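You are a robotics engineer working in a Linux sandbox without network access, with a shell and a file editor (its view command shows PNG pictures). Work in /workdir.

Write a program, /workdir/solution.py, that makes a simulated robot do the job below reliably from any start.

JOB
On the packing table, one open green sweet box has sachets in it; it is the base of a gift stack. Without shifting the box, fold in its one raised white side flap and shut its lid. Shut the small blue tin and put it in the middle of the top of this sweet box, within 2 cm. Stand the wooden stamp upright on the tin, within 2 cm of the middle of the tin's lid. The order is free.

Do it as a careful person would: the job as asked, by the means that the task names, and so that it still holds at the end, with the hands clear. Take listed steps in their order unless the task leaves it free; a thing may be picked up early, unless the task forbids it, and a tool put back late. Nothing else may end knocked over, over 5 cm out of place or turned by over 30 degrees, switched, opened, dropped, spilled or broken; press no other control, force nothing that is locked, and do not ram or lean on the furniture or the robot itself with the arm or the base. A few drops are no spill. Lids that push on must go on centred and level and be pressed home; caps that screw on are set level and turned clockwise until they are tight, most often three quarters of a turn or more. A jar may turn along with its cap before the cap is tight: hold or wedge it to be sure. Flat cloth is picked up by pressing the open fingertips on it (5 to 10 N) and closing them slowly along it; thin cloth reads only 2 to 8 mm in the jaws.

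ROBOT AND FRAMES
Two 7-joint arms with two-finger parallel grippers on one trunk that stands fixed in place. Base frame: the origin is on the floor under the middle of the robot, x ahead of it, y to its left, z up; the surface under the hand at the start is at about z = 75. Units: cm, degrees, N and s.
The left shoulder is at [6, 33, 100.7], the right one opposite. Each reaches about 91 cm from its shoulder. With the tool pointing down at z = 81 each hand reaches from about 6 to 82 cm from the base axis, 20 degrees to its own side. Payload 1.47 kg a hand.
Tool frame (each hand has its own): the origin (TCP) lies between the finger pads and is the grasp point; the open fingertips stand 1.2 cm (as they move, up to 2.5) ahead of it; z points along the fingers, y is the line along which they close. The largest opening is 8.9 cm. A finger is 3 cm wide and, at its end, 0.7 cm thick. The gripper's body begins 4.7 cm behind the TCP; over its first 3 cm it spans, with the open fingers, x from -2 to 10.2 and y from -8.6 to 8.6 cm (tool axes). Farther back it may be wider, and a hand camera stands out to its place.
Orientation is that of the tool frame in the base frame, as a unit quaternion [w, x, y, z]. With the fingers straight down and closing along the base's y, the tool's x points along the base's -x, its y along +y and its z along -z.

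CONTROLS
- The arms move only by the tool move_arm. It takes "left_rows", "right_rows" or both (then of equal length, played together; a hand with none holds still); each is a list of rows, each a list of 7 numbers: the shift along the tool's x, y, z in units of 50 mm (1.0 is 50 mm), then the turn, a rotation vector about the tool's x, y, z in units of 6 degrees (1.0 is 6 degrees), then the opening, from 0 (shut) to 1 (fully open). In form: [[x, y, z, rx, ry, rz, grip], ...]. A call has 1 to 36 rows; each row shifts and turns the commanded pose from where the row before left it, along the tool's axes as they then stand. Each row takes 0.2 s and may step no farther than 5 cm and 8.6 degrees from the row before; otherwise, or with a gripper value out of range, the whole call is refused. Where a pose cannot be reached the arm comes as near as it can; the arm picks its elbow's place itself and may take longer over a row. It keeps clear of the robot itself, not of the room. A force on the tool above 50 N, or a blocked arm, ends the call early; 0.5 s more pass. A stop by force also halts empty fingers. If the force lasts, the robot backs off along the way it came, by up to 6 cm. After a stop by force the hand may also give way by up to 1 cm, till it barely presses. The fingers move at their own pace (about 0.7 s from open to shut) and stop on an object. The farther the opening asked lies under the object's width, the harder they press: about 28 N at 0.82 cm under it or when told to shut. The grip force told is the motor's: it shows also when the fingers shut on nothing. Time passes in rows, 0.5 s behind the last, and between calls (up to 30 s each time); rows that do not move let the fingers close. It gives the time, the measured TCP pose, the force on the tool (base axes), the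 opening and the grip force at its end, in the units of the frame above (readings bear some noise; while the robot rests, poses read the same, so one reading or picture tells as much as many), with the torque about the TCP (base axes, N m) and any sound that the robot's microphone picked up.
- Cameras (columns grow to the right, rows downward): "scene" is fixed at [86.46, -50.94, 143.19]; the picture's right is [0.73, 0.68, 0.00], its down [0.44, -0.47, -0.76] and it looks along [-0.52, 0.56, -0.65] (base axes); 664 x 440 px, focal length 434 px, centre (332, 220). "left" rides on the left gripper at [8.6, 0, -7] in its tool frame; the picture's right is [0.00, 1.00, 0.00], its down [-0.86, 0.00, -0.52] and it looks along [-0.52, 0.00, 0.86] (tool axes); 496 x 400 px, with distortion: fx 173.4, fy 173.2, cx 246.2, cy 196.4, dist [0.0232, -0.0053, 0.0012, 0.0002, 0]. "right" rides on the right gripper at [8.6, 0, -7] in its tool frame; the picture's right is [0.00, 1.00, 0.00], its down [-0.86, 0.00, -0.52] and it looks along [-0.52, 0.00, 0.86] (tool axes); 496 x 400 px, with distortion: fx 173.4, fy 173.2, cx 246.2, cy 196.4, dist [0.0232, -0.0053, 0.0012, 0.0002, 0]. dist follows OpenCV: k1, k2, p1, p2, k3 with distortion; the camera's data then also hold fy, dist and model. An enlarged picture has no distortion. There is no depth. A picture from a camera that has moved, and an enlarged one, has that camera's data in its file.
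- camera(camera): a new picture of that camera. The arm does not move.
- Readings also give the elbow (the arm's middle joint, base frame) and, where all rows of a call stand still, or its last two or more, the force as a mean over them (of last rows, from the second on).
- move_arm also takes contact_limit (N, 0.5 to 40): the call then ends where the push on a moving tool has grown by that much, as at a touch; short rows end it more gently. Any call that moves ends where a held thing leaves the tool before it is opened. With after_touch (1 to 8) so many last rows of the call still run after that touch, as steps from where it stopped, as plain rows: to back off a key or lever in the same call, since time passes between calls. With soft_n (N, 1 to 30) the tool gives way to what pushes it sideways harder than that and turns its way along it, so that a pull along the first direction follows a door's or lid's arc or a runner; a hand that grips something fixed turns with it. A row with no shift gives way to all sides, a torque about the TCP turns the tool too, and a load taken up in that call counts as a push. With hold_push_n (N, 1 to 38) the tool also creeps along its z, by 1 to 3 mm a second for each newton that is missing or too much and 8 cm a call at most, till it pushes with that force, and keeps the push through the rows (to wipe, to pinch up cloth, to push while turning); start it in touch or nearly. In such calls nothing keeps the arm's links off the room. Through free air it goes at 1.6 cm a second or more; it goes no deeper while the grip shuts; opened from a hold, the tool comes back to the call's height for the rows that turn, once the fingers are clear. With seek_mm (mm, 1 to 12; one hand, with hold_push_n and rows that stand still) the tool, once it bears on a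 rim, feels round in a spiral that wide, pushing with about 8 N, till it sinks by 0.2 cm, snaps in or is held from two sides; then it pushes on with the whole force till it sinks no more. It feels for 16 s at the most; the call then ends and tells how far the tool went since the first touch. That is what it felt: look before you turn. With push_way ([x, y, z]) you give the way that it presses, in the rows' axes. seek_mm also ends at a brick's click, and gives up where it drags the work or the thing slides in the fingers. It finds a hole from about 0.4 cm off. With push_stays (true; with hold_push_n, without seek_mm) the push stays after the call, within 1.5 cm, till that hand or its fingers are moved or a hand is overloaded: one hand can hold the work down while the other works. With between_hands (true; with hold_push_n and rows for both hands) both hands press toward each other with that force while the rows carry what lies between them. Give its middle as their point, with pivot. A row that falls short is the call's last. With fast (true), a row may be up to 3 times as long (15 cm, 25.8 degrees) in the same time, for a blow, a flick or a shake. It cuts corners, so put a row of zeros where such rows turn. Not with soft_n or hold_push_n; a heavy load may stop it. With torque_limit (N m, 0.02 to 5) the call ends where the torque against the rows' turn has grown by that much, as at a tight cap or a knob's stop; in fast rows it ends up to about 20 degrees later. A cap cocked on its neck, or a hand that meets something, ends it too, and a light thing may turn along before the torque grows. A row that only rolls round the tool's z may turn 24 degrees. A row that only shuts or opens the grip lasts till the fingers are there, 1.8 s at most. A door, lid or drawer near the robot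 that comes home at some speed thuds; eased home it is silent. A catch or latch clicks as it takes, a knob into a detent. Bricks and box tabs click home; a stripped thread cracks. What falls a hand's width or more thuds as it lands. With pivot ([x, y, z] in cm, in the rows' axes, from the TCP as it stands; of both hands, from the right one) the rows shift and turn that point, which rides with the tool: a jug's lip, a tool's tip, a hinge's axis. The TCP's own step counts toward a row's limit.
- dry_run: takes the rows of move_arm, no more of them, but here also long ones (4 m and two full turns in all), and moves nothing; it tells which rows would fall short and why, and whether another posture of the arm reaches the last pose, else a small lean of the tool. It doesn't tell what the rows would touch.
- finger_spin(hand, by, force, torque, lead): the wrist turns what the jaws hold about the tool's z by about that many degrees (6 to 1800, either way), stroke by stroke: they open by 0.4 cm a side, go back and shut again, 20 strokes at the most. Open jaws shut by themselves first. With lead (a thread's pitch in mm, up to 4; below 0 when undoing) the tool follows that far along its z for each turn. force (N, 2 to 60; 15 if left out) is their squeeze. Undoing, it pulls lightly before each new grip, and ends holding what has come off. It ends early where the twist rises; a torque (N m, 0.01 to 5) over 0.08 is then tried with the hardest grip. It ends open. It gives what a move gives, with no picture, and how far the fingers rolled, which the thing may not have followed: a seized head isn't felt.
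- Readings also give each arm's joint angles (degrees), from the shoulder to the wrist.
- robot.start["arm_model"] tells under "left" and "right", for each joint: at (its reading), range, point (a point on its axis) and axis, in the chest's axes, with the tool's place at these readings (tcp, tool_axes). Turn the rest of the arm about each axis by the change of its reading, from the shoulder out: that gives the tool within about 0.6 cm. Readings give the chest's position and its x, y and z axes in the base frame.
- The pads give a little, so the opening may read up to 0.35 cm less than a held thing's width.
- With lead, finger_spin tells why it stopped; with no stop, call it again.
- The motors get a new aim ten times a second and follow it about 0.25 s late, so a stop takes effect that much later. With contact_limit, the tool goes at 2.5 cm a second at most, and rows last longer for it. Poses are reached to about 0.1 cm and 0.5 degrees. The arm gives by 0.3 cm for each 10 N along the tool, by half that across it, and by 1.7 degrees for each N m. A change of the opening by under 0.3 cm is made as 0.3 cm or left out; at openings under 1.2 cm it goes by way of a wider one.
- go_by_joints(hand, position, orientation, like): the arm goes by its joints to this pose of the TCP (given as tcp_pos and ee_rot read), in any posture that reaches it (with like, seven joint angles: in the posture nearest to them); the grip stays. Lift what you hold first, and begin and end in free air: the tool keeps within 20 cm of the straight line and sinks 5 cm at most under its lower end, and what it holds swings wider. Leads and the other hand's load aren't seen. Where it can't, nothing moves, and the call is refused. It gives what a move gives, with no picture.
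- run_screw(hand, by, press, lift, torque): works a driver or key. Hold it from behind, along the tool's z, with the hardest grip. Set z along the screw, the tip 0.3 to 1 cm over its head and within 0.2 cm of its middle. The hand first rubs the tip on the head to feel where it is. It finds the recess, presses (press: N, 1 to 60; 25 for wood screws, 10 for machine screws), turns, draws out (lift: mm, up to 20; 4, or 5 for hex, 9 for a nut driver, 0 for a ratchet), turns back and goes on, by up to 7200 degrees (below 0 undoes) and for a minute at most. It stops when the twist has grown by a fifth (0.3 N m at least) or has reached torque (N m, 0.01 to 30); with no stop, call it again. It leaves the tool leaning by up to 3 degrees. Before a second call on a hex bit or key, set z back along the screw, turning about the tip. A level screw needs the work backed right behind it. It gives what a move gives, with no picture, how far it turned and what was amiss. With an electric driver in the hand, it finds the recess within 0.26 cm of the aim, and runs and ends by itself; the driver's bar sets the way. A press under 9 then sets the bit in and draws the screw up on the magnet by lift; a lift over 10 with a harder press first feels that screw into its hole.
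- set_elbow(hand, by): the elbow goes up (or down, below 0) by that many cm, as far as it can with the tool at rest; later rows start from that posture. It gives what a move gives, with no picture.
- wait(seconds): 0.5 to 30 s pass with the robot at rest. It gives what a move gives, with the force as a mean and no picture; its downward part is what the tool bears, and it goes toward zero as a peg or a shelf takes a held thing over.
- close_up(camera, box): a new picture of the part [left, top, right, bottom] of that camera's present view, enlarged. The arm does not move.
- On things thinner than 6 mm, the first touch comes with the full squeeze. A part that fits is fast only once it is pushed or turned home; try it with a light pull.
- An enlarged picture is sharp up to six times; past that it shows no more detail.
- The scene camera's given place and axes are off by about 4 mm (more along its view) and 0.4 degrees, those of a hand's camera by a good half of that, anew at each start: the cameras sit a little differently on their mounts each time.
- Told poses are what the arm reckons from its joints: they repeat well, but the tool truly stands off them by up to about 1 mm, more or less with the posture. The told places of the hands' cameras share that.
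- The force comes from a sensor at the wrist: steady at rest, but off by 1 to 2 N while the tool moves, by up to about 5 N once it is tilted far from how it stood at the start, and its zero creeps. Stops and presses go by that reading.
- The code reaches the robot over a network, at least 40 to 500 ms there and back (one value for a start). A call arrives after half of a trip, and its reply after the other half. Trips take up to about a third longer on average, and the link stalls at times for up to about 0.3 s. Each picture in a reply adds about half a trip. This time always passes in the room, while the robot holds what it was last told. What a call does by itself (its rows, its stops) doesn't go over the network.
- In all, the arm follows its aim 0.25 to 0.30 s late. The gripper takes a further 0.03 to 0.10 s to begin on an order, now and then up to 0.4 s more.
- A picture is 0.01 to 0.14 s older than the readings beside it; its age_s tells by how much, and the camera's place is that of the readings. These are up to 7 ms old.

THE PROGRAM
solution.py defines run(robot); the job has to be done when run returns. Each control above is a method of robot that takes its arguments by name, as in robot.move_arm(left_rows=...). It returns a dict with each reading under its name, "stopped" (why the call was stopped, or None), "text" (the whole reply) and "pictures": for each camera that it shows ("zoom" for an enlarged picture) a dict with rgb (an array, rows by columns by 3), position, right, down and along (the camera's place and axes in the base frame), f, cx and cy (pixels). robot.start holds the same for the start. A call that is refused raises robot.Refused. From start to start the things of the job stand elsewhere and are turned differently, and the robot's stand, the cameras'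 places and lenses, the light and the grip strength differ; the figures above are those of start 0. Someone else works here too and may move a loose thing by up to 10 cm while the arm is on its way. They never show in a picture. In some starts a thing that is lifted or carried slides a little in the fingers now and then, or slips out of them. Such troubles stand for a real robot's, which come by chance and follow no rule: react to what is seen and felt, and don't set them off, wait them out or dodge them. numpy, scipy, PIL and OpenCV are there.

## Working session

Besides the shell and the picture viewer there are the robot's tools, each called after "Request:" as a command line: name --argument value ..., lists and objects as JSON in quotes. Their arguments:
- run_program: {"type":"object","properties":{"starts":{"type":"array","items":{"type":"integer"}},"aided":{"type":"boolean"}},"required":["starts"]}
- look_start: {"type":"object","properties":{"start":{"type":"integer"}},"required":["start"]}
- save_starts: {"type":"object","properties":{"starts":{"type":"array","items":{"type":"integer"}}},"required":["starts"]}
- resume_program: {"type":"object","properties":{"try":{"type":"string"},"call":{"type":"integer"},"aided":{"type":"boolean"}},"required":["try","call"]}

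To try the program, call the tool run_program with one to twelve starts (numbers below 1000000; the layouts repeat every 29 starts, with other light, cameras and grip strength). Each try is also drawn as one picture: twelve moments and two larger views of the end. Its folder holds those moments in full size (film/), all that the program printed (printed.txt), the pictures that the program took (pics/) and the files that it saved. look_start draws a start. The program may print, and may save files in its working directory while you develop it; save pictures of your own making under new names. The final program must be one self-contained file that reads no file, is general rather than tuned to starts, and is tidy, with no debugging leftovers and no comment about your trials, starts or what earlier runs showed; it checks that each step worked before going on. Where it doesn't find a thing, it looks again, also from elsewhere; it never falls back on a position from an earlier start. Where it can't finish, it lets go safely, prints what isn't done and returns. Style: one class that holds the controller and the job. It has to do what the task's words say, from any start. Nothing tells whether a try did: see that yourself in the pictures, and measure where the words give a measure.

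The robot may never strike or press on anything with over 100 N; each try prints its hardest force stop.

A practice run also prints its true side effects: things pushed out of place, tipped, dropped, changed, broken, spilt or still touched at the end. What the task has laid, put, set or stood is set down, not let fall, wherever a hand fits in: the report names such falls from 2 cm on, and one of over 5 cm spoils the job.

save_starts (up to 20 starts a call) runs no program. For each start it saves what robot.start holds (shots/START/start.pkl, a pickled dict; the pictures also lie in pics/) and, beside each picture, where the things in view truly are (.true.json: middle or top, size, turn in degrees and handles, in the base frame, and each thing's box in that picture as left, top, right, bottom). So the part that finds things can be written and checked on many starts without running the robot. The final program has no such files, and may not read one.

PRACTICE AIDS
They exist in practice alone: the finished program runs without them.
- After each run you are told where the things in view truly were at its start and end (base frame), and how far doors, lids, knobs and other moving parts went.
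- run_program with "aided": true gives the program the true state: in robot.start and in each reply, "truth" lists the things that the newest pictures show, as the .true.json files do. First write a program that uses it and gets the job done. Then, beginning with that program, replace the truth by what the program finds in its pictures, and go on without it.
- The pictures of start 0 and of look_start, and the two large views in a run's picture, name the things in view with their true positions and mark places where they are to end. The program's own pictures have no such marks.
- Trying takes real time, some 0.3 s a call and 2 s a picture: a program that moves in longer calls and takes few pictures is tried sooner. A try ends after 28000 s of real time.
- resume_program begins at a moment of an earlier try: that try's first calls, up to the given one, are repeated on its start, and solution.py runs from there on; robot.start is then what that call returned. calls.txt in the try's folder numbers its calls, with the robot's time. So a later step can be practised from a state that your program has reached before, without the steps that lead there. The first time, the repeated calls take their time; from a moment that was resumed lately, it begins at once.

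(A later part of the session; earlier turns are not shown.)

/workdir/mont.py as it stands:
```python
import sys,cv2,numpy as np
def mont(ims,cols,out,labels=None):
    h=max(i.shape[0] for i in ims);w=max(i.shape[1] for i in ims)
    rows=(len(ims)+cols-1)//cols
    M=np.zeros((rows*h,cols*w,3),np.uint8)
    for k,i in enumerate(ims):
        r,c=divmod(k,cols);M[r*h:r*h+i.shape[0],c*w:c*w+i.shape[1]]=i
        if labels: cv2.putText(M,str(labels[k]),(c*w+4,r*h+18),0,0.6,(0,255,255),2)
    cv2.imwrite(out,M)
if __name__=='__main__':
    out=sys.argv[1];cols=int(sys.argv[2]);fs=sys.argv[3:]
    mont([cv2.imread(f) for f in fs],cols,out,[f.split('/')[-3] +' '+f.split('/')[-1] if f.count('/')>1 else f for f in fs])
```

View /workdir/v/a.png

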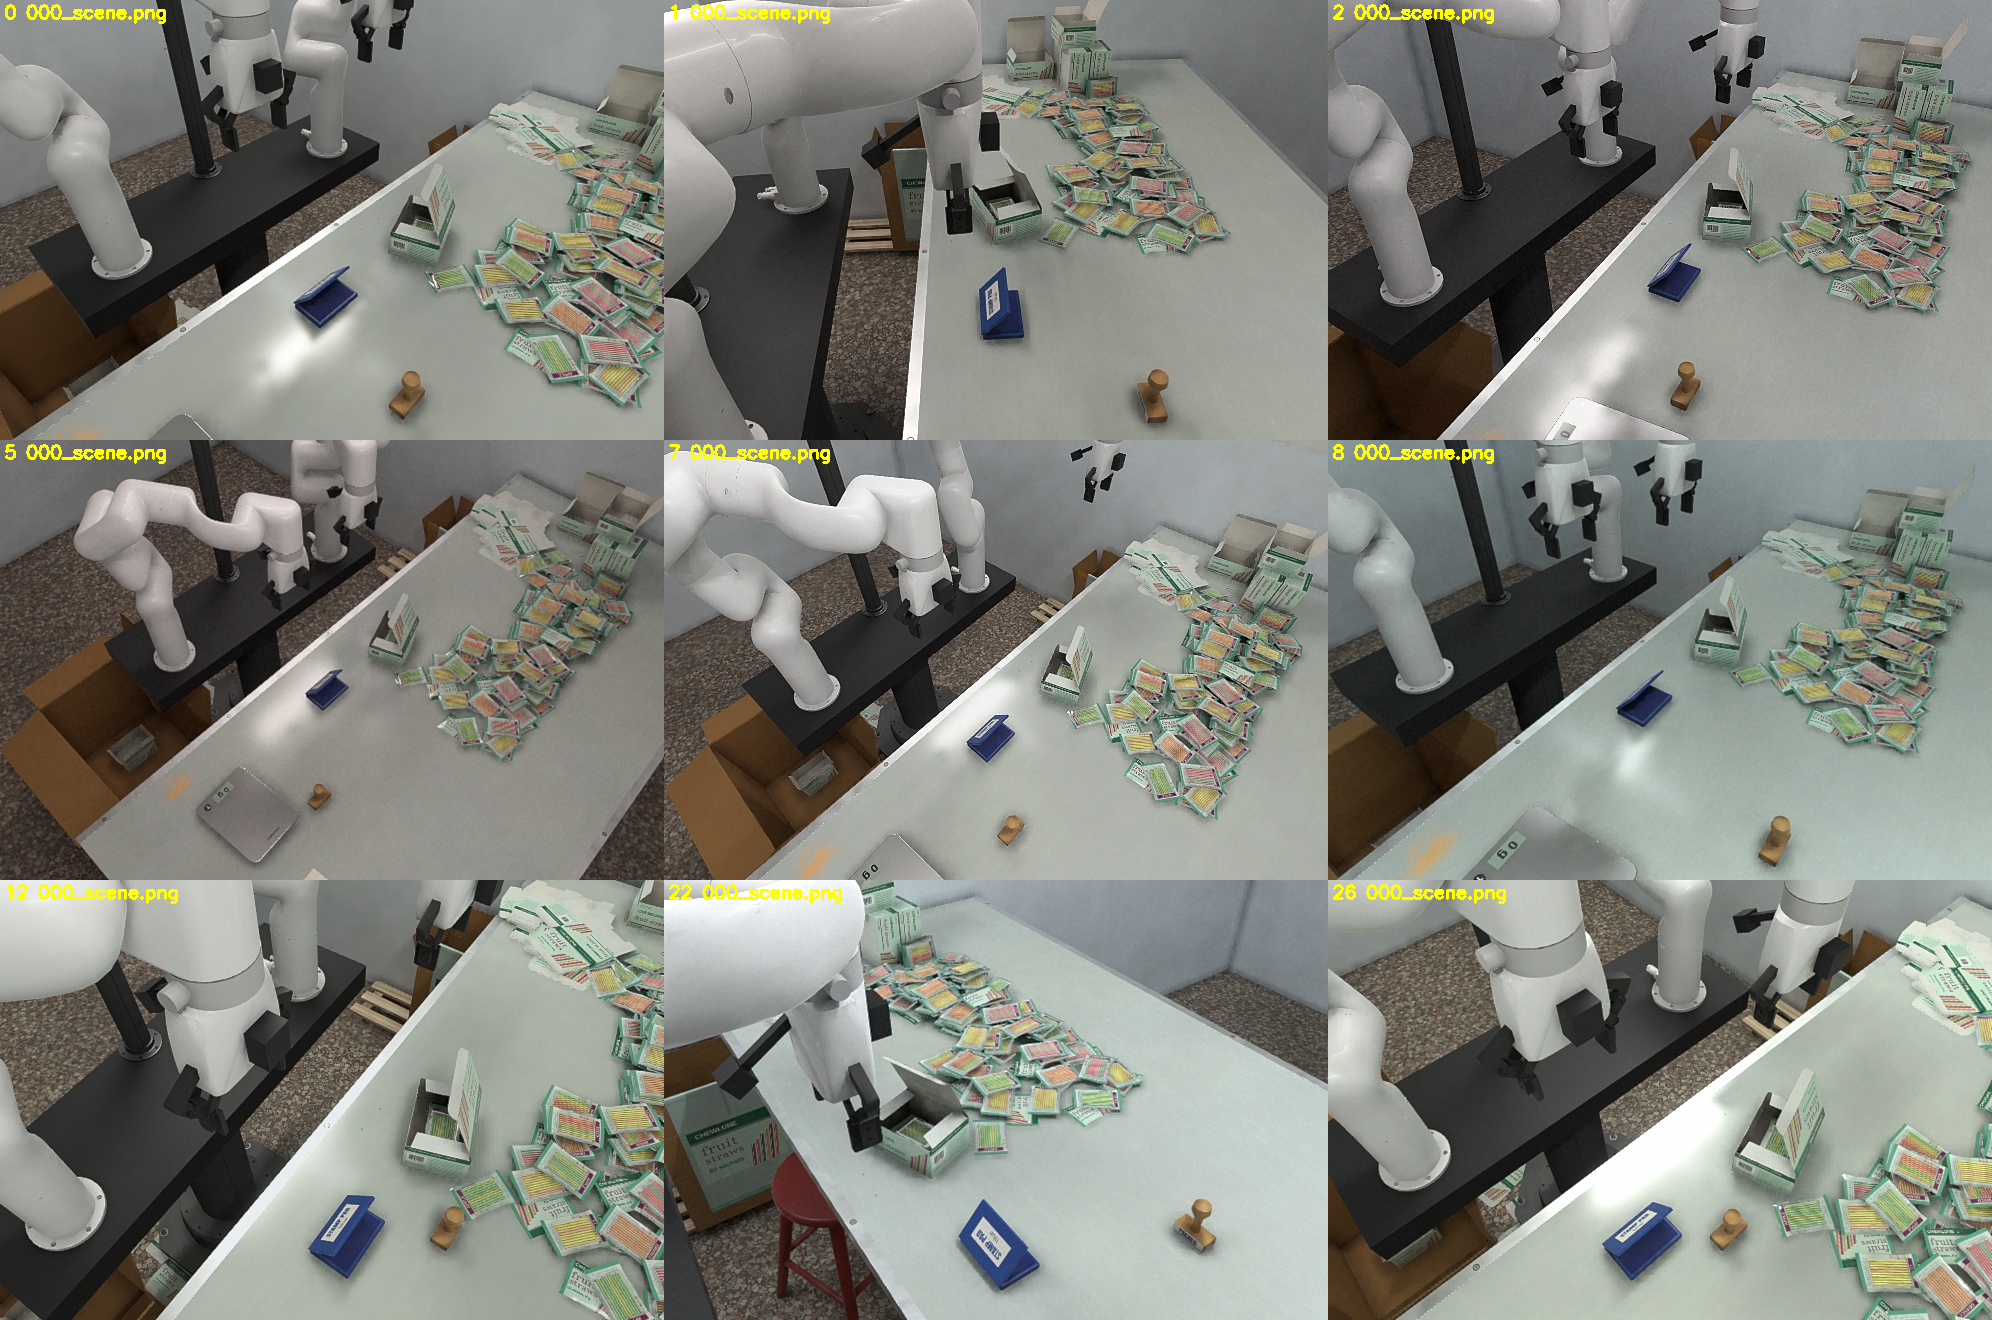

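```bash
cd /workdir; cat > base.py <<'E'
import numpy as np, cv2, pickle
from scipy.spatial.transform import Rotation as Rot, Slerp

def quat2R(q): return Rot.from_quat([q[1],q[2],q[3],q[0]]).as_matrix()
def R2quat(R):
    x,y,z,w=Rot.from_matrix(R).as_quat(); return [w,x,y,z]
def Rz(d): return Rot.from_euler('z',d,degrees=True).as_matrix()
def Ry(d): return Rot.from_euler('y',d,degrees=True).as_matrix()
def Rx(d): return Rot.from_euler('x',d,degrees=True).as_matrix()
DOWN=np.diag([-1.,1.,-1.])
def tool(yaw=0,pitch=0,roll=0):
    """pitch>0: fingers point forward (along yaw); roll about tool z"""
    return Rz(yaw)@Ry(-pitch)@DOWN@Rz(roll)

class Base:
    def __init__(s,robot):
        s.r=robot; s.last=robot.start; s.grip={'left':1.,'right':1.}
        s.truth={}; s.note(robot.start)
        for h in s.grip:
            w=robot.start[h+'_gripper_width']; s.grip[h]=1. if w>8.7 else max(0,w/8.9) if w>0.2 else 0.
    def note(s,rep):
        if 'left_tcp_pos' in rep: s.last=rep
        for t in rep.get('truth') or []:
            if isinstance(t,dict): s.truth[t['name']]=t
        return rep
    def pose(s,h): return np.array(s.last[h+'_tcp_pos'],float),quat2R(s.last[h+'_ee_rot'])
    def rows(s,h,way,step=4.0,turn=8.0,grip=None):
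        p,R=s.pose(h); out=[]; g=s.grip[h] if grip is None else grip
        for p1,R1 in way:
            p1=np.array(p1,float); R1=R if R1 is None else R1
            rv=Rot.from_matrix(R.T@R1).as_rotvec()
            n=int(max(1,np.ceil(np.linalg.norm(p1-p)/step),np.ceil(np.degrees(np.linalg.norm(rv))/turn)))
            d=(p1-p)/n; dR=Rot.from_rotvec(rv/n).as_matrix()
            for i in range(n):
                out.append([*(R.T@d/5),*(np.degrees(rv/n)/6),g]); R=R@dR
            p=p1
        return [[float(v) for v in r] for r in out]
    def go(s,h,way,step=4.0,turn=8.0,grip=None,**kw):
        if grip is not None: s.grip[h]=grip
        rows=s.rows(h,way,step,turn)
        for i in range(0,len(rows),36):
            rep=s.note(s.r.move_arm(**{h+'_rows':rows[i:i+36]},**kw))
            if rep['stopped']: break
        print('go',h,'t',rep['t'],'aim',np.round(way[-1][0],2),'at',rep[h+'_tcp_pos'],'F',rep[h+'_ft_force'],'w',rep[h+'_gripper_width'],rep[h+'_finger_force'],'stop',rep['stopped'],[l for l in rep['text'].split('\n') if 'sound' in l.lower() or 'hear' in l.lower()],list(rep.get('pictures',{})))
        return rep
    def show(s,*names):
        print('   truth',{n:(t.get('now'),t.get('centre'),t.get('yaw'),t.get('tilt')) for n,t in s.truth.items() if any(k in n for k in names)})
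E
cat > e1.py <<'E'
def run(robot):
    s=Base(robot)
    print(robot.start['truth'])
    b=s.truth['packed sweet box']; c=np.array(b['centre']); yaw=b['yaw']+90
    B=Rz(yaw)
    rep=s.go('left',[(c+B@[-8,0,22],tool(yaw))])
    print(rep['text']); print(rep.keys())
    z=robot.close_up(camera='left',box=[146,130,346,290]); print(z['text'], {k:v for k,v in z['pictures']['zoom'].items() if k!='rgb'}, z['pictures']['zoom']['rgb'].shape, z.keys())
    t=s.truth['ink pad']; ct=np.array(t['centre'])
    s.go('left',[(c+B@[-10,25,30],tool(yaw))])
    s.go('right',[(ct+[0,0,18],tool(0))])
    robot.close_up(camera='right',box=[146,130,346,290])
    rep=s.go('right',[(c+B@[0,-18,16],tool(yaw+90,10))])
    robot.close_up(camera='right',box=[146,100,346,260])
    s.go('right',[(c+B@[0,-25,16],tool(yaw,0))])
    p=robot.camera(camera='scene'); print(p['text'])
    robot.close_up(camera='scene',box=[370,160,490,280])
    robot.close_up(camera='scene',box=[280,250,380,340])
    robot.close_up(camera='scene',box=[365,360,455,430])
    print(robot.dry_run(right_rows=s.rows('right',[([95,-24,82],tool(0))]))['text'])
E
cat base.py e1.py > solution.py
```

```text
(no output)
```

Request:
run_program --starts '[0]' --aided true

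```text
start 0: the program ran to its end; ended at 13 s after 13 calls; force stops 0; side effects: none; picture: runs/003_start0/film.png
truly, at the start (base frame, cm): right packed box right dust flap middle [53.6, 11.1, 82.2], turned to 29.9 degrees (shut 0.0, open 150.0); right packed box lid middle [54.4, 17.8, 86.5], turned to 66.0 degrees (shut 0.0, open 115.0); ink pad lid middle [46.8, -11.3, 79.3], turned to 49.9 degrees (shut 0.0, open 135.0); ink pad middle [48.2, -11.3, 75.7], turned 89.0 degrees; right packed box top top [54.4, 17.8, 86.6], turned -71.0 degrees; rubber stamp middle [71.9, -17.3, 78.9], turned -91.0 degrees; right packed box tuck flap middle [51.6, 16.9, 91.7], turned to 62.1 degrees (shut 10.0, open 80.0); right packed box left dust flap middle [49.7, 22.5, 81.5], turned to -0.0 degrees (shut 0.0, open 150.0); sweet sachet middle [51.6, 17.0, 77.8], turned 19.0 degrees; packed sweet box middle [51.4, 16.8, 78.3], turned -71.0 degrees; sweet sachet middle [51.6, 17.0, 77.2], turned 19.0 degrees; sweet sachet middle [51.6, 17.0, 76.6], turned 19.0 degrees; sweet sachet middle [51.6, 17.0, 76.1], turned 19.0 degrees
truly, at the end (base frame, cm): right packed box right dust flap middle [53.6, 11.1, 82.2], turned to 29.9 degrees (shut 0.0, open 150.0); right packed box lid middle [54.4, 17.8, 86.5], turned to 66.0 degrees (shut 0.0, open 115.0); ink pad lid middle [46.8, -11.3, 79.3], turned to 49.9 degrees (shut 0.0, open 135.0); ink pad middle [48.2, -11.3, 75.7], turned 89.0 degrees; right packed box top top [54.4, 17.8, 86.6], turned -71.0 degrees; rubber stamp middle [71.9, -17.3, 78.9], turned -91.0 degrees; right packed box tuck flap middle [51.6, 16.9, 91.7], turned to 62.1 degrees (shut 10.0, open 80.0); sweet sachet middle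 [62.9, 11.0, 75.3], turned 147.0 degrees; sweet sachet middle [51.6, 17.0, 77.8], turned 19.0 degrees; packed sweet box middle [51.4, 16.8, 78.3], turned -71.0 degrees; sweet sachet middle [51.6, 17.0, 77.2], turned 19.0 degrees; sweet sachet middle [51.6, 17.0, 76.6], turned 19.0 degrees; sweet sachet middle [72.6, 13.7, 75.3], turned -37.0 degrees; sweet sachet middle [51.6, 17.0, 76.1], turned 19.0 degrees; sweet sachet middle [70.0, 18.0, 76.1], turned -42.0 degrees; sweet sachet middle [77.8, 13.0, 75.9], turned -43.0 degrees
truly, parts that move: right packed box right dust flap turns from 0 (shut) to 150 (open) degrees: 29.9 at the start, 29.9 to 29.9 on the way, 29.9 at the end; right packed box lid turns from 0 (shut) to 115 (open) degrees: 66 at the start, 66 to 66 on the way, 66 at the end; ink pad lid turns from 0 (shut) to 135 (open) degrees: 49.9 at the start, 49.9 to 49.9 on the way, 49.9 at the end; right packed box tuck flap turns from 10 (shut) to 80 (open) degrees: 62.1 at the start, 62.1 to 62.1 on the way, 62.1 at the end; right packed box left dust flap turns from 0 (shut) to 150 (open) degrees: -0 at the start, -0 to -0 on the way, -0 at the end
_z': [76.4, 76.9]}, {'name': 'sweet sachet', 'centre': [51.6, 17.0, 76.1], 'size': [6.2, 9.6, 0.6], 'yaw': 19.0, 'tilt': 0, 'foot_top_z': [75.8, 76.4]}]
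go left t 1.7 aim [ 43.84  14.2  100.3 ] at [43.83, 14.22, 100.24] F [-0.4, -0.4, 0.2] w 8.88 0.0 stop None [] []
t: 1.7
left_tcp_pos: [43.83, 14.22, 100.24]
left_ee_rot: [0.001, -0.166, 0.986, 0.001]
left_ft_force: [-0.4, -0.4, 0.2]
left_wrist_torque: [0.03, -0.05, -0.01]
left_gripper_width: 8.88
left_finger_force: 0.0
left_joint angles: [67.3, -13.1, -37.5, 121.9, -8.7, 68.8, -127.2]
left_elbow: [8.0, 36.61, 130.2]
right_tcp_pos: [36.28, -14.67, 110.18]
right_ee_rot: [0.0, 0.0, 1.0, 0.0]
right_ft_force: [-0.2, -0.2, -0.2]
right_wrist_torque: [0.03, -0.03, 0.0]
right_gripper_width: 8.88
right_finger_force: 0.1
right_joint angles: [61.2, -26.1, -22.7, 117.6, -9.8, 86.8, -138.8]
right_elbow: [3.71, -41.49, 129.11]
left joints allow a turn about the tool's z of: [50.0, -310.0]
chest position: [0.0, -0.01, 100.68]
chest axes: [[1.0, 0.0, 0.0], [0.0, 1.0, 0.0001], [0.0, -0.0001, 1.0]]
dict_keys(['stopped', 'text', 't', 'left_tcp_pos', 'left_ee_rot', 'left_ft_force', 'left_wrist_torque', 'left_gripper_width', 'left_finger_force', 'left_joint angles', 'left_elbow', 'right_tcp_pos', 'right_ee_rot', 'right_ft_force', 'right_wrist_torque', 'right_gripper_width', 'right_finger_force', 'right_joint angles', 'right_elbow', "left joints allow a turn about the tool's z of", 'chest position', 'chest axes', 'truth', 'pictures'])
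2.47 times; it has an f, cx and cy of its own {'position': array([ 35.73,  11.44, 107.3 ]), 'right': array([-0.3275,  0.9448, -0.001 ]), 'down': array([0.808 , 0.2806, 0.5181]), 'along': array([ 0.4897,  0.1689, -0.8553]), 'f': 429.1, 'cx': 248.5, 'cy': 164.1, 'age_s': 0.047} (394, 496, 3) dict_keys(['stopped', 'text', '2.47 times; it has an f, cx and cy of its own', 'truth', 'pictures'])
go left t 3.8 aim [ 33.81  37.18 108.3 ] at [33.83, 37.16, 108.31] F [0.0, 0.3, 0.2] w 8.88 0.1 stop None [] []
go right t 6.4 aim [ 48.2 -11.3  93.7] at [48.22, -11.23, 93.75] F [-0.2, 0.1, -0.1] w 8.88 0.0 stop None [] []
go right t 10.3 aim [57.26 -0.22 94.3 ] at [53.91, -4.43, 94.11] F [-0.2, 0.4, 0.3] w 8.88 0.0 stop None [] []
go right t 12.4 aim [59.54 -6.84 94.3 ] at [59.46, -6.78, 94.34] F [-0.1, 0.2, 0.2] w 8.88 0.1 stop None [] []
taken
right hand would fall short: row 5, 6, 7, 8, 9, 10, 11 (row 5: the arm is stretched; short by 1.3 cm and 1.0 degrees; no clear posture reaches the last pose from here)
```

```bash
cd /workdir; ls -R runs/003_start0; cat runs/003_start0/calls.txt | cut -c1-200; python3 mont.py v/a.png 3 runs/003_start0/pics/*zoom*.png
```

```text
runs/003_start0:
calls.txt
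film
film.png
pics
printed.txt
solution.py

runs/003_start0/film:
00_0s.png
01_0s.png
02_6s.png
03_6s.png
04_6s.png
05_12s.png
06_12s.png
07_13s.png
08_13s.png
09_13s.png
10_13s.png
11_13s.png

runs/003_start0/pics:
000_left.json
000_left.png
000_right.json
000_right.png
000_scene.json
000_scene.png
002_zoom.json
002_zoom.png
006_zoom.json
006_zoom.png
008_zoom.json
008_zoom.png
011_scene.json
011_scene.png
012_zoom.json
012_zoom.png
013_zoom.json
013_zoom.png
014_zoom.json
014_zoom.png
1 1.7 s move_arm
2 1.8 s close_up
3 3.8 s move_arm
4 6.4 s move_arm
5 6.5 s close_up
6 10.3 s move_arm
7 10.4 s close_up
8 12.4 s move_arm
9 12.5 s camera
10 12.7 s close_up
11 12.8 s close_up
12 12.9 s close_up
13 13.0 s dry_run
```

View /workdir/v/a.png

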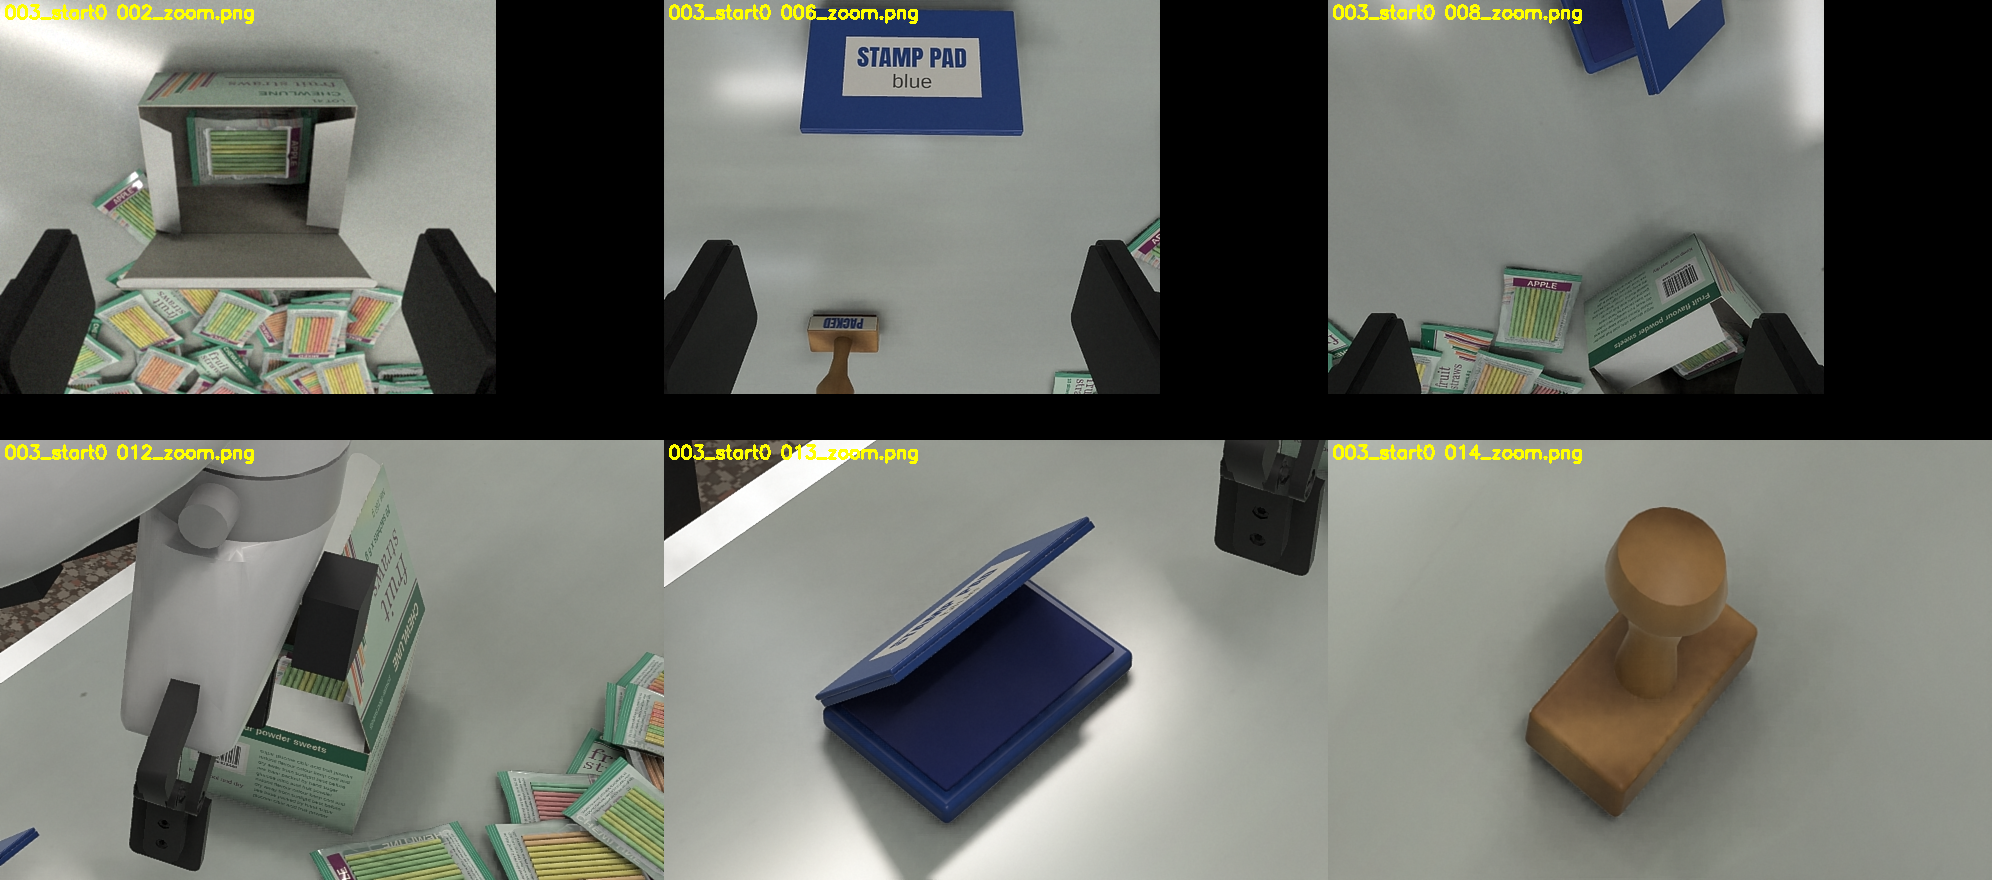

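```bash
cd /workdir; cat > e2.py <<'E'
def run(robot):
    s=Base(robot)
    b=s.truth['packed sweet box']; c=np.array(b['centre']); c[2]=75; yaw=b['yaw']+90
    B=Rz(yaw)
    # fingertip offsets
    for g in (1,0.8,0.5,0.25,0):
        s.go('right',[([60,-25,80],tool(0))],grip=g)
        s.go('right',[([60,-25,78.2],tool(0))],grip=g)
        rep=s.go('right',[([60,-25,75],tool(0))],step=0.1,contact_limit=2)
    print(rep['text'])
    s.go('right',[([45,-25,105],tool(0))])
    R=tool(yaw,30); z=R[:,2]
    tip=lambda p:(c+B@np.array(p)-2.5*z,R)
    s.go('left',[tip([-10,-5.8,16])],grip=0)
    s.go('left',[tip([-2,-5.8,9.5])]); s.show('flap','lid','packed sweet')
    for h in (7.5,7.0,6.5,6.0,5.6):
        s.go('left',[tip([-2,-5.5,h])],step=0.5); s.show('flap','lid','packed sweet')
    robot.close_up(camera='scene',box=[370,160,490,280])
    s.go('left',[tip([-2,-5.5,9])],step=1); s.show('flap','lid','packed sweet')
    s.note(robot.wait(seconds=5)); s.show('flap','lid','packed sweet')
    s.go('left',[tip([-10,-5.5,16]),tip([-10,0,24])])
    s.note(robot.close_up(camera='scene',box=[370,160,490,280])); s.show('flap','lid','packed sweet')
E
cat base.py e2.py > solution.py
```

```text
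(no output)
```

Request:
run_program --starts '[0]' --aided true

```text
start 0: the program ran to its end; ended at 50 s after 28 calls; force stops 1, the hardest at 59 N; side effects: none; picture: runs/004_start0/film.png
truly, at the start (base frame, cm): right packed box right dust flap middle [53.6, 11.1, 82.2], turned to 29.9 degrees (shut 0.0, open 150.0); right packed box lid middle [54.4, 17.8, 86.5], turned to 66.0 degrees (shut 0.0, open 115.0); ink pad lid middle [46.8, -11.3, 79.3], turned to 49.9 degrees (shut 0.0, open 135.0); ink pad middle [48.2, -11.3, 75.7], turned 89.0 degrees; right packed box top top [54.4, 17.8, 86.6], turned -71.0 degrees; rubber stamp middle [71.9, -17.3, 78.9], turned -91.0 degrees; right packed box tuck flap middle [51.6, 16.9, 91.7], turned to 62.1 degrees (shut 10.0, open 80.0); right packed box left dust flap middle [49.7, 22.5, 81.5], turned to -0.0 degrees (shut 0.0, open 150.0); sweet sachet middle [51.6, 17.0, 77.8], turned 19.0 degrees; packed sweet box middle [51.4, 16.8, 78.3], turned -71.0 degrees; sweet sachet middle [51.6, 17.0, 77.2], turned 19.0 degrees; sweet sachet middle [51.6, 17.0, 76.6], turned 19.0 degrees; sweet sachet middle [51.6, 17.0, 76.1], turned 19.0 degrees
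truly, at the end (base frame, cm): right packed box right dust flap middle [53.9, 11.0, 81.5], turned to -0.0 degrees (shut 0.0, open 150.0); right packed box lid middle [54.7, 17.6, 86.5], turned to 66.0 degrees (shut 0.0, open 115.0); ink pad lid middle [46.8, -11.3, 79.3], turned to 49.9 degrees (shut 0.0, open 135.0); ink pad middle [48.2, -11.3, 75.7], turned 89.0 degrees; right packed box top top [54.7, 17.6, 86.6], turned -71.0 degrees; rubber stamp middle [71.9, -17.3, 78.9], turned -91.0 degrees; right packed box tuck flap middle [51.9, 16.6, 91.7], turned to 62.1 degrees (shut 10.0, open 80.0); right packed box left dust flap middle [50.0, 22.2, 81.5], turned to -0.0 degrees (shut 0.0, open 150.0); sweet sachet middle [51.9, 16.8, 77.8], turned 20.0 degrees; packed sweet box middle [51.7, 16.5, 78.3], turned -71.0 degrees; sweet sachet middle [51.9, 16.8, 77.2], turned 20.0 degrees; sweet sachet middle [51.9, 16.8, 76.6], turned 20.0 degrees; sweet sachet middle [51.9, 16.8, 76.1], turned 20.0 degrees; sweet sachet middle [62.9, 11.0, 75.3], turned 147.0 degrees; sweet sachet middle [68.2, 22.4, 75.8], turned -51.0 degrees; sweet sachet middle [70.0, 18.0, 76.1], turned -42.0 degrees
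truly, parts that move: right packed box right dust flap turns from 0 (shut) to 150 (open) degrees: 29.9 at the start, -0 to 29.9 on the way, -0 at the end; right packed box lid turns from 0 (shut) to 115 (open) degrees: 66 at the start, 66 to 66 on the way, 66 at the end; ink pad lid turns from 0 (shut) to 135 (open) degrees: 49.9 at the start, 49.9 to 49.9 on the way, 49.9 at the end; right packed box tuck flap turns from 10 (shut) to 80 (open) degrees: 62.1 at the start, 62.1 to 62.1 on the way, 62.1 at the end; right packed box left dust flap turns from 0 (shut) to 150 (open) degrees: -0 at the start, -0 to -0 on the way, -0 at the end; check scale tare button slides from 0 (shut) to 2 (open) mm: -0 at the start, -0 to -0 on the way, -0 at the end
t dust flap': (-0.0, [53.8, 11.1, 81.5], None, None), 'right packed box lid': (66.0, [54.6, 17.6, 86.5], None, None), 'ink pad lid': (49.9, [46.8, -11.3, 79.3], None, None), 'right packed box tuck flap': (62.1, [51.7, 16.6, 91.7], None, None), 'right packed box left dust flap': (-0.0, [49.8, 22.3, 81.5], None, None), 'packed sweet box': (None, [51.5, 16.6, 78.2], -71.0, 0)}
go left t 41.4 aim [50.12 10.54 82.77] at [50.44, 10.31, 84.41] F [-2.0, 0.8, 4.7] w 0.0 21.3 stop stopped in row 4 (left hand): the force on the tool passed its limit at 59 N (the readings are from after the stop); the commanded pose is now the measured one [] []
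   truth {'right packed box right dust flap': (-0.0, [53.9, 11.0, 81.5], None, None), 'right packed box lid': (66.0, [54.7, 17.6, 86.5], None, None), 'ink pad lid': (49.9, [46.8, -11.3, 79.3], None, None), 'right packed box tuck flap': (62.1, [51.9, 16.6, 91.7], None, None), 'right packed box left dust flap': (-0.0, [50.0, 22.2, 81.5], None, None), 'packed sweet box': (None, [51.7, 16.5, 78.3], -71.0, 0)}
go left t 42.5 aim [50.12 10.54 86.17] at [50.13, 10.53, 86.0] F [-0.2, 0.7, 0.1] w 0.0 21.2 stop None [] []
   truth {'right packed box right dust flap': (-0.0, [53.9, 11.0, 81.5], None, None), 'right packed box lid': (66.0, [54.7, 17.6, 86.5], None, None), 'ink pad lid': (49.9, [46.8, -11.3, 79.3], None, None), 'right packed box tuck flap': (62.1, [51.9, 16.6, 91.7], None, None), 'right packed box left dust flap': (-0.0, [50.0, 22.2, 81.5], None, None), 'packed sweet box': (None, [51.7, 16.5, 78.3], -71.0, 0)}
   truth {'right packed box right dust flap': (-0.0, [53.9, 11.0, 81.5], None, None), 'right packed box lid': (66.0, [54.7, 17.6, 86.5], None, None), 'ink pad lid': (49.9, [46.8, -11.3, 79.3], None, None), 'right packed box tuck flap': (62.1, [51.9, 16.6, 91.7], None, None), 'right packed box left dust flap': (-0.0, [50.0, 22.2, 81.5], None, None), 'packed sweet box': (None, [51.7, 16.5, 78.3], -71.0, 0)}
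go left t 50.1 aim [ 40.76  13.14 101.17] at [40.7, 13.21, 101.14] F [-0.1, 0.5, 0.5] w 0.0 21.4 stop None [] []
   truth {'right packed box right dust flap': (-0.0, [53.9, 11.0, 81.5], None, None), 'right packed box lid': (66.0, [54.7, 17.6, 86.5], None, None), 'ink pad lid': (49.9, [46.8, -11.3, 79.3], None, None), 'right packed box tuck flap': (62.1, [51.9, 16.6, 91.7], None, None), 'right packed box left dust flap': (-0.0, [50.0, 22.2, 81.5], None, None), 'packed sweet box': (None, [51.7, 16.5, 78.3], -71.0, 0)}
```

```bash
cd /workdir; grep -v joint runs/004_start0/printed.txt | sed 's/right packed box //g; s/, None, None//g' | cut -c1-330; python3 mont.py v/a.png 2 runs/004_start0/pics/*zoom*.png
```

```text
go right t 3.4 aim [ 60 -25  80] at [59.99, -24.88, 80.09] F [-0.1, -0.1, -0.2] w 8.88 0.1 stop None [] []
go right t 5.0 aim [ 60.  -25.   78.2] at [60.02, -25.04, 78.07] F [-0.2, 0.2, 0.3] w 8.88 0.0 stop None [] []
go right t 9.7 aim [ 60 -25  75] at [60.01, -25.07, 76.22] F [0.0, -0.2, 0.1] w 8.88 0.2 stop stopped in row 21 (right hand): the force on the tool changed by as much as was asked; the commanded pose now lies on the row's line, as far along as the tool got [] []
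go right t 11.0 aim [ 60 -25  80] at [60.02, -24.98, 80.04] F [-0.1, 0.0, -0.1] w 7.08 0.0 stop None [] []
go right t 11.9 aim [ 60.  -25.   78.2] at [60.01, -25.05, 78.19] F [-0.2, 0.0, 0.0] w 7.08 0.0 stop None [] []
go right t 15.5 aim [ 60 -25  75] at [59.98, -25.05, 76.86] F [0.1, 0.0, 0.5] w 7.08 0.1 stop stopped in row 15 (right hand): the force on the tool changed by as much as was asked; the commanded pose now lies on the row's line, as far along as the tool got [] []
go right t 16.8 aim [ 60 -25  80] at [59.98, -24.95, 79.99] F [-0.1, 0.0, 0.0] w 4.39 0.0 stop None [] []
go right t 17.6 aim [ 60.  -25.   78.2] at [60.02, -25.04, 78.25] F [0.1, 0.0, 0.3] w 4.39 0.0 stop None [] []
go right t 20.3 aim [ 60 -25  75] at [60.05, -25.0, 77.38] F [0.1, 0.1, 0.2] w 4.39 0.1 stop stopped in row 10 (right hand): the force on the tool changed by as much as was asked; the commanded pose now lies on the row's line, as far along as the tool got [] []
go right t 21.6 aim [ 60 -25  80] at [59.95, -25.02, 79.98] F [-0.1, 0.1, 0.1] w 2.21 0.0 stop None [] []
go right t 22.6 aim [ 60.  -25.   78.2] at [59.97, -25.03, 78.19] F [-0.3, 0.0, 0.2] w 2.21 0.1 stop None [] []
go right t 25.0 aim [ 60 -25  75] at [60.03, -25.01, 77.54] F [-0.3, 0.1, 0.4] w 2.21 0.1 stop stopped in row 9 (right hand): the force on the tool changed by as much as was asked; the commanded pose now lies on the row's line, as far along as the tool got [] []
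go right t 26.3 aim [ 60 -25  80] at [60.02, -24.95, 79.99] F [-0.1, 0.1, 0.1] w 0.0 22.5 stop None [] []
go right t 27.3 aim [ 60.  -25.   78.2] at [59.98, -25.03, 78.16] F [0.0, 0.1, 0.3] w 0.0 23.1 stop None [] []
go right t 29.8 aim [ 60 -25  75] at [59.99, -25.07, 77.43] F [-0.3, 0.0, 0.6] w 0.0 22.2 stop stopped in row 10 (right hand): the force on the tool changed by as much as was asked; the commanded pose now lies on the row's line, as far along as the tool got [] []
t: 29.8
left_tcp_pos: [34.17, 19.18, 114.11]
left_ee_rot: [0.0, -0.001, 1.0, 0.0]
left_ft_force: [0.0, 0.3, 0.1]
left_wrist_torque: [-0.03, 0.01, -0.01]
left_gripper_width: 8.88
left_finger_force: 0.1
left_elbow: [3.51, 46.09, 127.32]
right_tcp_pos: [59.99, -25.07, 77.43]
right_ee_rot: [-0.001, 0.0, 1.0, 0.0]
right_ft_force: [-0.3, 0.0, 0.6]
right_wrist_torque: [0.0, -0.03, 0.0]
right_gripper_width: 0.0
right_finger_force: 22.2
right_elbow: [25.11, -31.1, 123.49]
chest position: [0.0, -0.0, 100.68]
chest axes: [[1.0, 0.0, 0.0], [0.0, 1.0, 0.0], [0.0, 0.0, 1.0]]
stopped in row 10 (right hand): the force on the tool changed by as much as was asked; the commanded pose now lies on the row's line, as far along as the tool got
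go right t 32.2 aim [ 45 -25 105] at [44.85, -24.98, 104.97] F [-0.4, -0.1, 0.0] w 0.0 22.9 stop None [] []
go left t 34.2 aim [42.65  7.65 93.17] at [42.64, 7.7, 93.26] F [0.2, 0.3, 0.3] w 0.0 21.3 stop None [] []
go left t 35.4 aim [50.22 10.26 86.67] at [50.23, 10.22, 86.52] F [-0.3, 0.1, -0.1] w 0.0 21.2 stop None [] []
   truth {'right dust flap': (29.9, [53.6, 11.1, 82.2]), 'lid': (66.0, [54.4, 17.8, 86.5]), 'ink pad lid': (49.9, [46.8, -11.3, 79.3]), 'tuck flap': (62.1, [51.6, 16.9, 91.7]), 'left dust flap': (-0.0, [49.7, 22.5, 81.5]), 'packed sweet box': (None, [51.4, 16.8, 78.3], -71.0, 0)}
go left t 36.8 aim [50.12 10.54 84.67] at [50.14, 10.54, 84.71] F [-0.2, 0.5, 0.4] w 0.0 21.6 stop None [] []
   truth {'right dust flap': (8.1, [53.5, 11.2, 81.7]), 'lid': (66.0, [54.4, 17.8, 86.5]), 'ink pad lid': (49.9, [46.8, -11.3, 79.3]), 'tuck flap': (62.1, [51.6, 16.9, 91.7]), 'left dust flap': (-0.0, [49.7, 22.5, 81.5]), 'packed sweet box': (None, [51.4, 16.8, 78.3], -71.0, 0)}
go left t 37.8 aim [50.12 10.54 84.17] at [50.12, 10.52, 84.4] F [-1.0, 1.3, 4.3] w 0.0 21.9 stop None ['heard: thud'] []
   truth {'right dust flap': (-0.0, [53.6, 11.2, 81.5]), 'lid': (66.0, [54.4, 17.8, 86.5]), 'ink pad lid': (49.9, [46.8, -11.3, 79.3]), 'tuck flap': (62.1, [51.6, 16.8, 91.7]), 'left dust flap': (-0.0, [49.7, 22.5, 81.5]), 'packed sweet box': (None, [51.4, 16.8, 78.3], -71.0, 0)}
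go left t 38.8 aim [50.12 10.54 83.67] at [50.19, 10.42, 84.32] F [-3.6, 3.7, 16.7] w 0.0 21.9 stop None [] []
   truth {'right dust flap': (-0.0, [53.6, 11.2, 81.5]), 'lid': (66.0, [54.5, 17.7, 86.5]), 'ink pad lid': (49.9, [46.8, -11.3, 79.3]), 'tuck flap': (62.1, [51.6, 16.7, 91.7]), 'left dust flap': (-0.0, [49.8, 22.4, 81.5]), 'packed sweet box': (None, [51.4, 16.7, 78.3], -71.0, 0)}
go left t 40.1 aim [50.12 10.54 83.17] at [50.32, 10.34, 84.28] F [-8.5, 6.1, 36.9] w 0.0 22.0 stop None [] []
   truth {'right dust flap': (-0.0, [53.8, 11.1, 81.5]), 'lid': (66.0, [54.6, 17.6, 86.5]), 'ink pad lid': (49.9, [46.8, -11.3, 79.3]), 'tuck flap': (62.1, [51.7, 16.6, 91.7]), 'left dust flap': (-0.0, [49.8, 22.3, 81.5]), 'packed sweet box': (None, [51.5, 16.6, 78.2], -71.0, 0)}
go left t 41.4 aim [50.12 10.54 82.77] at [50.44, 10.31, 84.41] F [-2.0, 0.8, 4.7] w 0.0 21.3 stop stopped in row 4 (left hand): the force on the tool passed its limit at 59 N (the readings are from after the stop); the commanded pose is now the measured one [] []
   truth {'right dust flap': (-0.0, [53.9, 11.0, 81.5]), 'lid': (66.0, [54.7, 17.6, 86.5]), 'ink pad lid': (49.9, [46.8, -11.3, 79.3]), 'tuck flap': (62.1, [51.9, 16.6, 91.7]), 'left dust flap': (-0.0, [50.0, 22.2, 81.5]), 'packed sweet box': (None, [51.7, 16.5, 78.3], -71.0, 0)}
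go left t 42.5 aim [50.12 10.54 86.17] at [50.13, 10.53, 86.0] F [-0.2, 0.7, 0.1] w 0.0 21.2 stop None [] []
   truth {'right dust flap': (-0.0, [53.9, 11.0, 81.5]), 'lid': (66.0, [54.7, 17.6, 86.5]), 'ink pad lid': (49.9, [46.8, -11.3, 79.3]), 'tuck flap': (62.1, [51.9, 16.6, 91.7]), 'left dust flap': (-0.0, [50.0, 22.2, 81.5]), 'packed sweet box': (None, [51.7, 16.5, 78.3], -71.0, 0)}
   truth {'right dust flap': (-0.0, [53.9, 11.0, 81.5]), 'lid': (66.0, [54.7, 17.6, 86.5]), 'ink pad lid': (49.9, [46.8, -11.3, 79.3]), 'tuck flap': (62.1, [51.9, 16.6, 91.7]), 'left dust flap': (-0.0, [50.0, 22.2, 81.5]), 'packed sweet box': (None, [51.7, 16.5, 78.3], -71.0, 0)}
go left t 50.1 aim [ 40.76  13.14 101.17] at [40.7, 13.21, 101.14] F [-0.1, 0.5, 0.5] w 0.0 21.4 stop None [] []
   truth {'right dust flap': (-0.0, [53.9, 11.0, 81.5]), 'lid': (66.0, [54.7, 17.6, 86.5]), 'ink pad lid': (49.9, [46.8, -11.3, 79.3]), 'tuck flap': (62.1, [51.9, 16.6, 91.7]), 'left dust flap': (-0.0, [50.0, 22.2, 81.5]), 'packed sweet box': (None, [51.7, 16.5, 78.3], -71.0, 0)}
```

View /workdir/v/a.png

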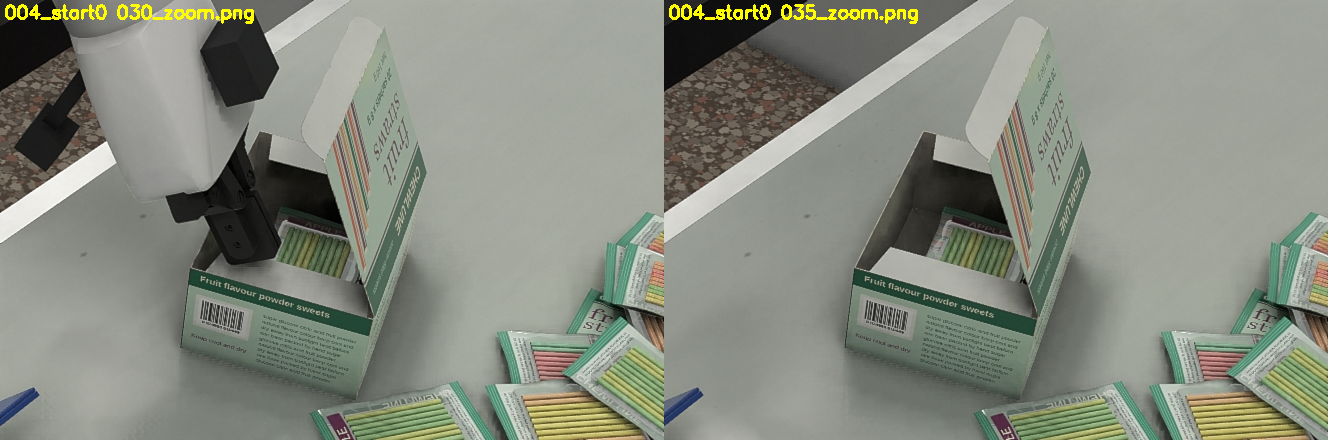

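```bash
cd /workdir; python3 - <<'E'
import re
t=open('base.py').read()
t=t[:t.index('    def show')]+'''    def show(s,*names):
        o=[]
        for n,t in s.truth.items():
            if any(k in n for k in names):
                n=n.replace('right packed box ','')
                o.append(f"{n}={t['now']}" if 'now' in t else f"{n}={t.get('centre')},{t.get('yaw')},{t.get('tilt')}")
        print('      ',' | '.join(o))
'''
t=t.replace("'stop',rep['stopped'],","'stop',(rep['stopped'] or '')[:60],").replace(",list(rep.get('pictures',{})))",")")
open('base.py','w').write(t)
E
cat > e3.py <<'E'
def run(robot):
    s=Base(robot)
    b=s.truth['packed sweet box']; c=np.array(b['centre']); c[2]=75; yaw=b['yaw']+90
    B=Rz(yaw)
    sh=lambda:s.show('flap','box lid','packed sweet')
    s.go('right',[([38,-25,105],tool(0))])
    R=tool(yaw,30)
    tip=lambda p,R:(c+B@np.array(p)-2.43*R[:,2],R)
    s.go('left',[tip([-10,-5.5,16],R),tip([-2,-5.5,9.],R)],grip=0)
    s.go('left',[tip([-2,-5.5,6.5],R)],step=0.2,contact_limit=1.5); sh()
    s.go('left',[tip([-2,-5.5,9],R),tip([-8,-5.5,16],R)])
    H=np.array([5.38,0,6.7])
    def lid(a,r,n):
        a=np.radians(a); return H+r*np.array([-np.cos(a),0,np.sin(a)])+n*np.array([np.sin(a),0,np.cos(a)])
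    R=tool(yaw,30)
    s.go('left',[tip(lid(66,14,-5),R),tip(lid(66,13,-1.8),R)]); sh()
    for r in (12,11.5,11,10.7,10.5,10.3,10.1,9.9):
        rep=s.go('left',[tip(lid(66,r,-1.8),R)],step=0.15,contact_limit=2); sh()
        if rep['stopped']: break
    robot.close_up(camera='scene',box=[370,150,490,270])
    s.go('left',[tip(lid(66,14,-1.8),R)]); sh()
    s.note(robot.close_up(camera='scene',box=[370,150,490,270])); sh()
    R=tool(yaw,0)
    s.go('left',[tip(lid(66,14,3),R),tip(lid(66,8.5,3),R)]); sh()
    for a in (60,50,40,30,20,15,12,10,8,6,4,2,0,-1,-2):
        p=lid(a,9,0)+[1.5*(a>0),0,0]
        rep=s.go('left',[tip(p,R)],step=0.3,contact_limit=3); sh()
        if rep['stopped']: break
    robot.close_up(camera='scene',box=[370,160,490,280])
    s.go('left',[tip([-8,0,16],R)]); sh()
    s.note(robot.close_up(camera='scene',box=[370,160,490,280])); sh()
    s.note(robot.close_up(camera='left',box=[146,130,346,290]))
    s.go('left',[([40,30,105],tool(0))])
    t=s.truth['ink pad']; c=np.array(t['centre']); c[2]=75; yaw=t['yaw']-90; B=Rz(yaw)
    H=np.array([-3.6,0,1.3])
    def tl(a,r,n):
        a=np.radians(a); return H+r*np.array([np.cos(a),0,np.sin(a)])+n*np.array([-np.sin(a),0,np.cos(a)])
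    R=tool(yaw-90,0)
    s.go('right',[tip(tl(50,5.5,3)+[0,0,5],R)],grip=0)
    for a in (55,45,35,25,15,10,6,3,0,-2,-4):
        p=tl(a,5.5,0.4)+[-0.7,0,0]
        rep=s.go('right',[tip(p,R)],step=0.3,contact_limit=10); s.show('ink')
        if rep['stopped']: break
    s.go('right',[tip([0,0,12],R)]); s.show('ink')
    s.note(robot.close_up(camera='scene',box=[280,250,380,340])); s.show('ink'); print(s.truth['ink pad'],s.truth['ink pad lid'])
E
cat base.py e3.py > solution.py
```

```text
(no output)
```

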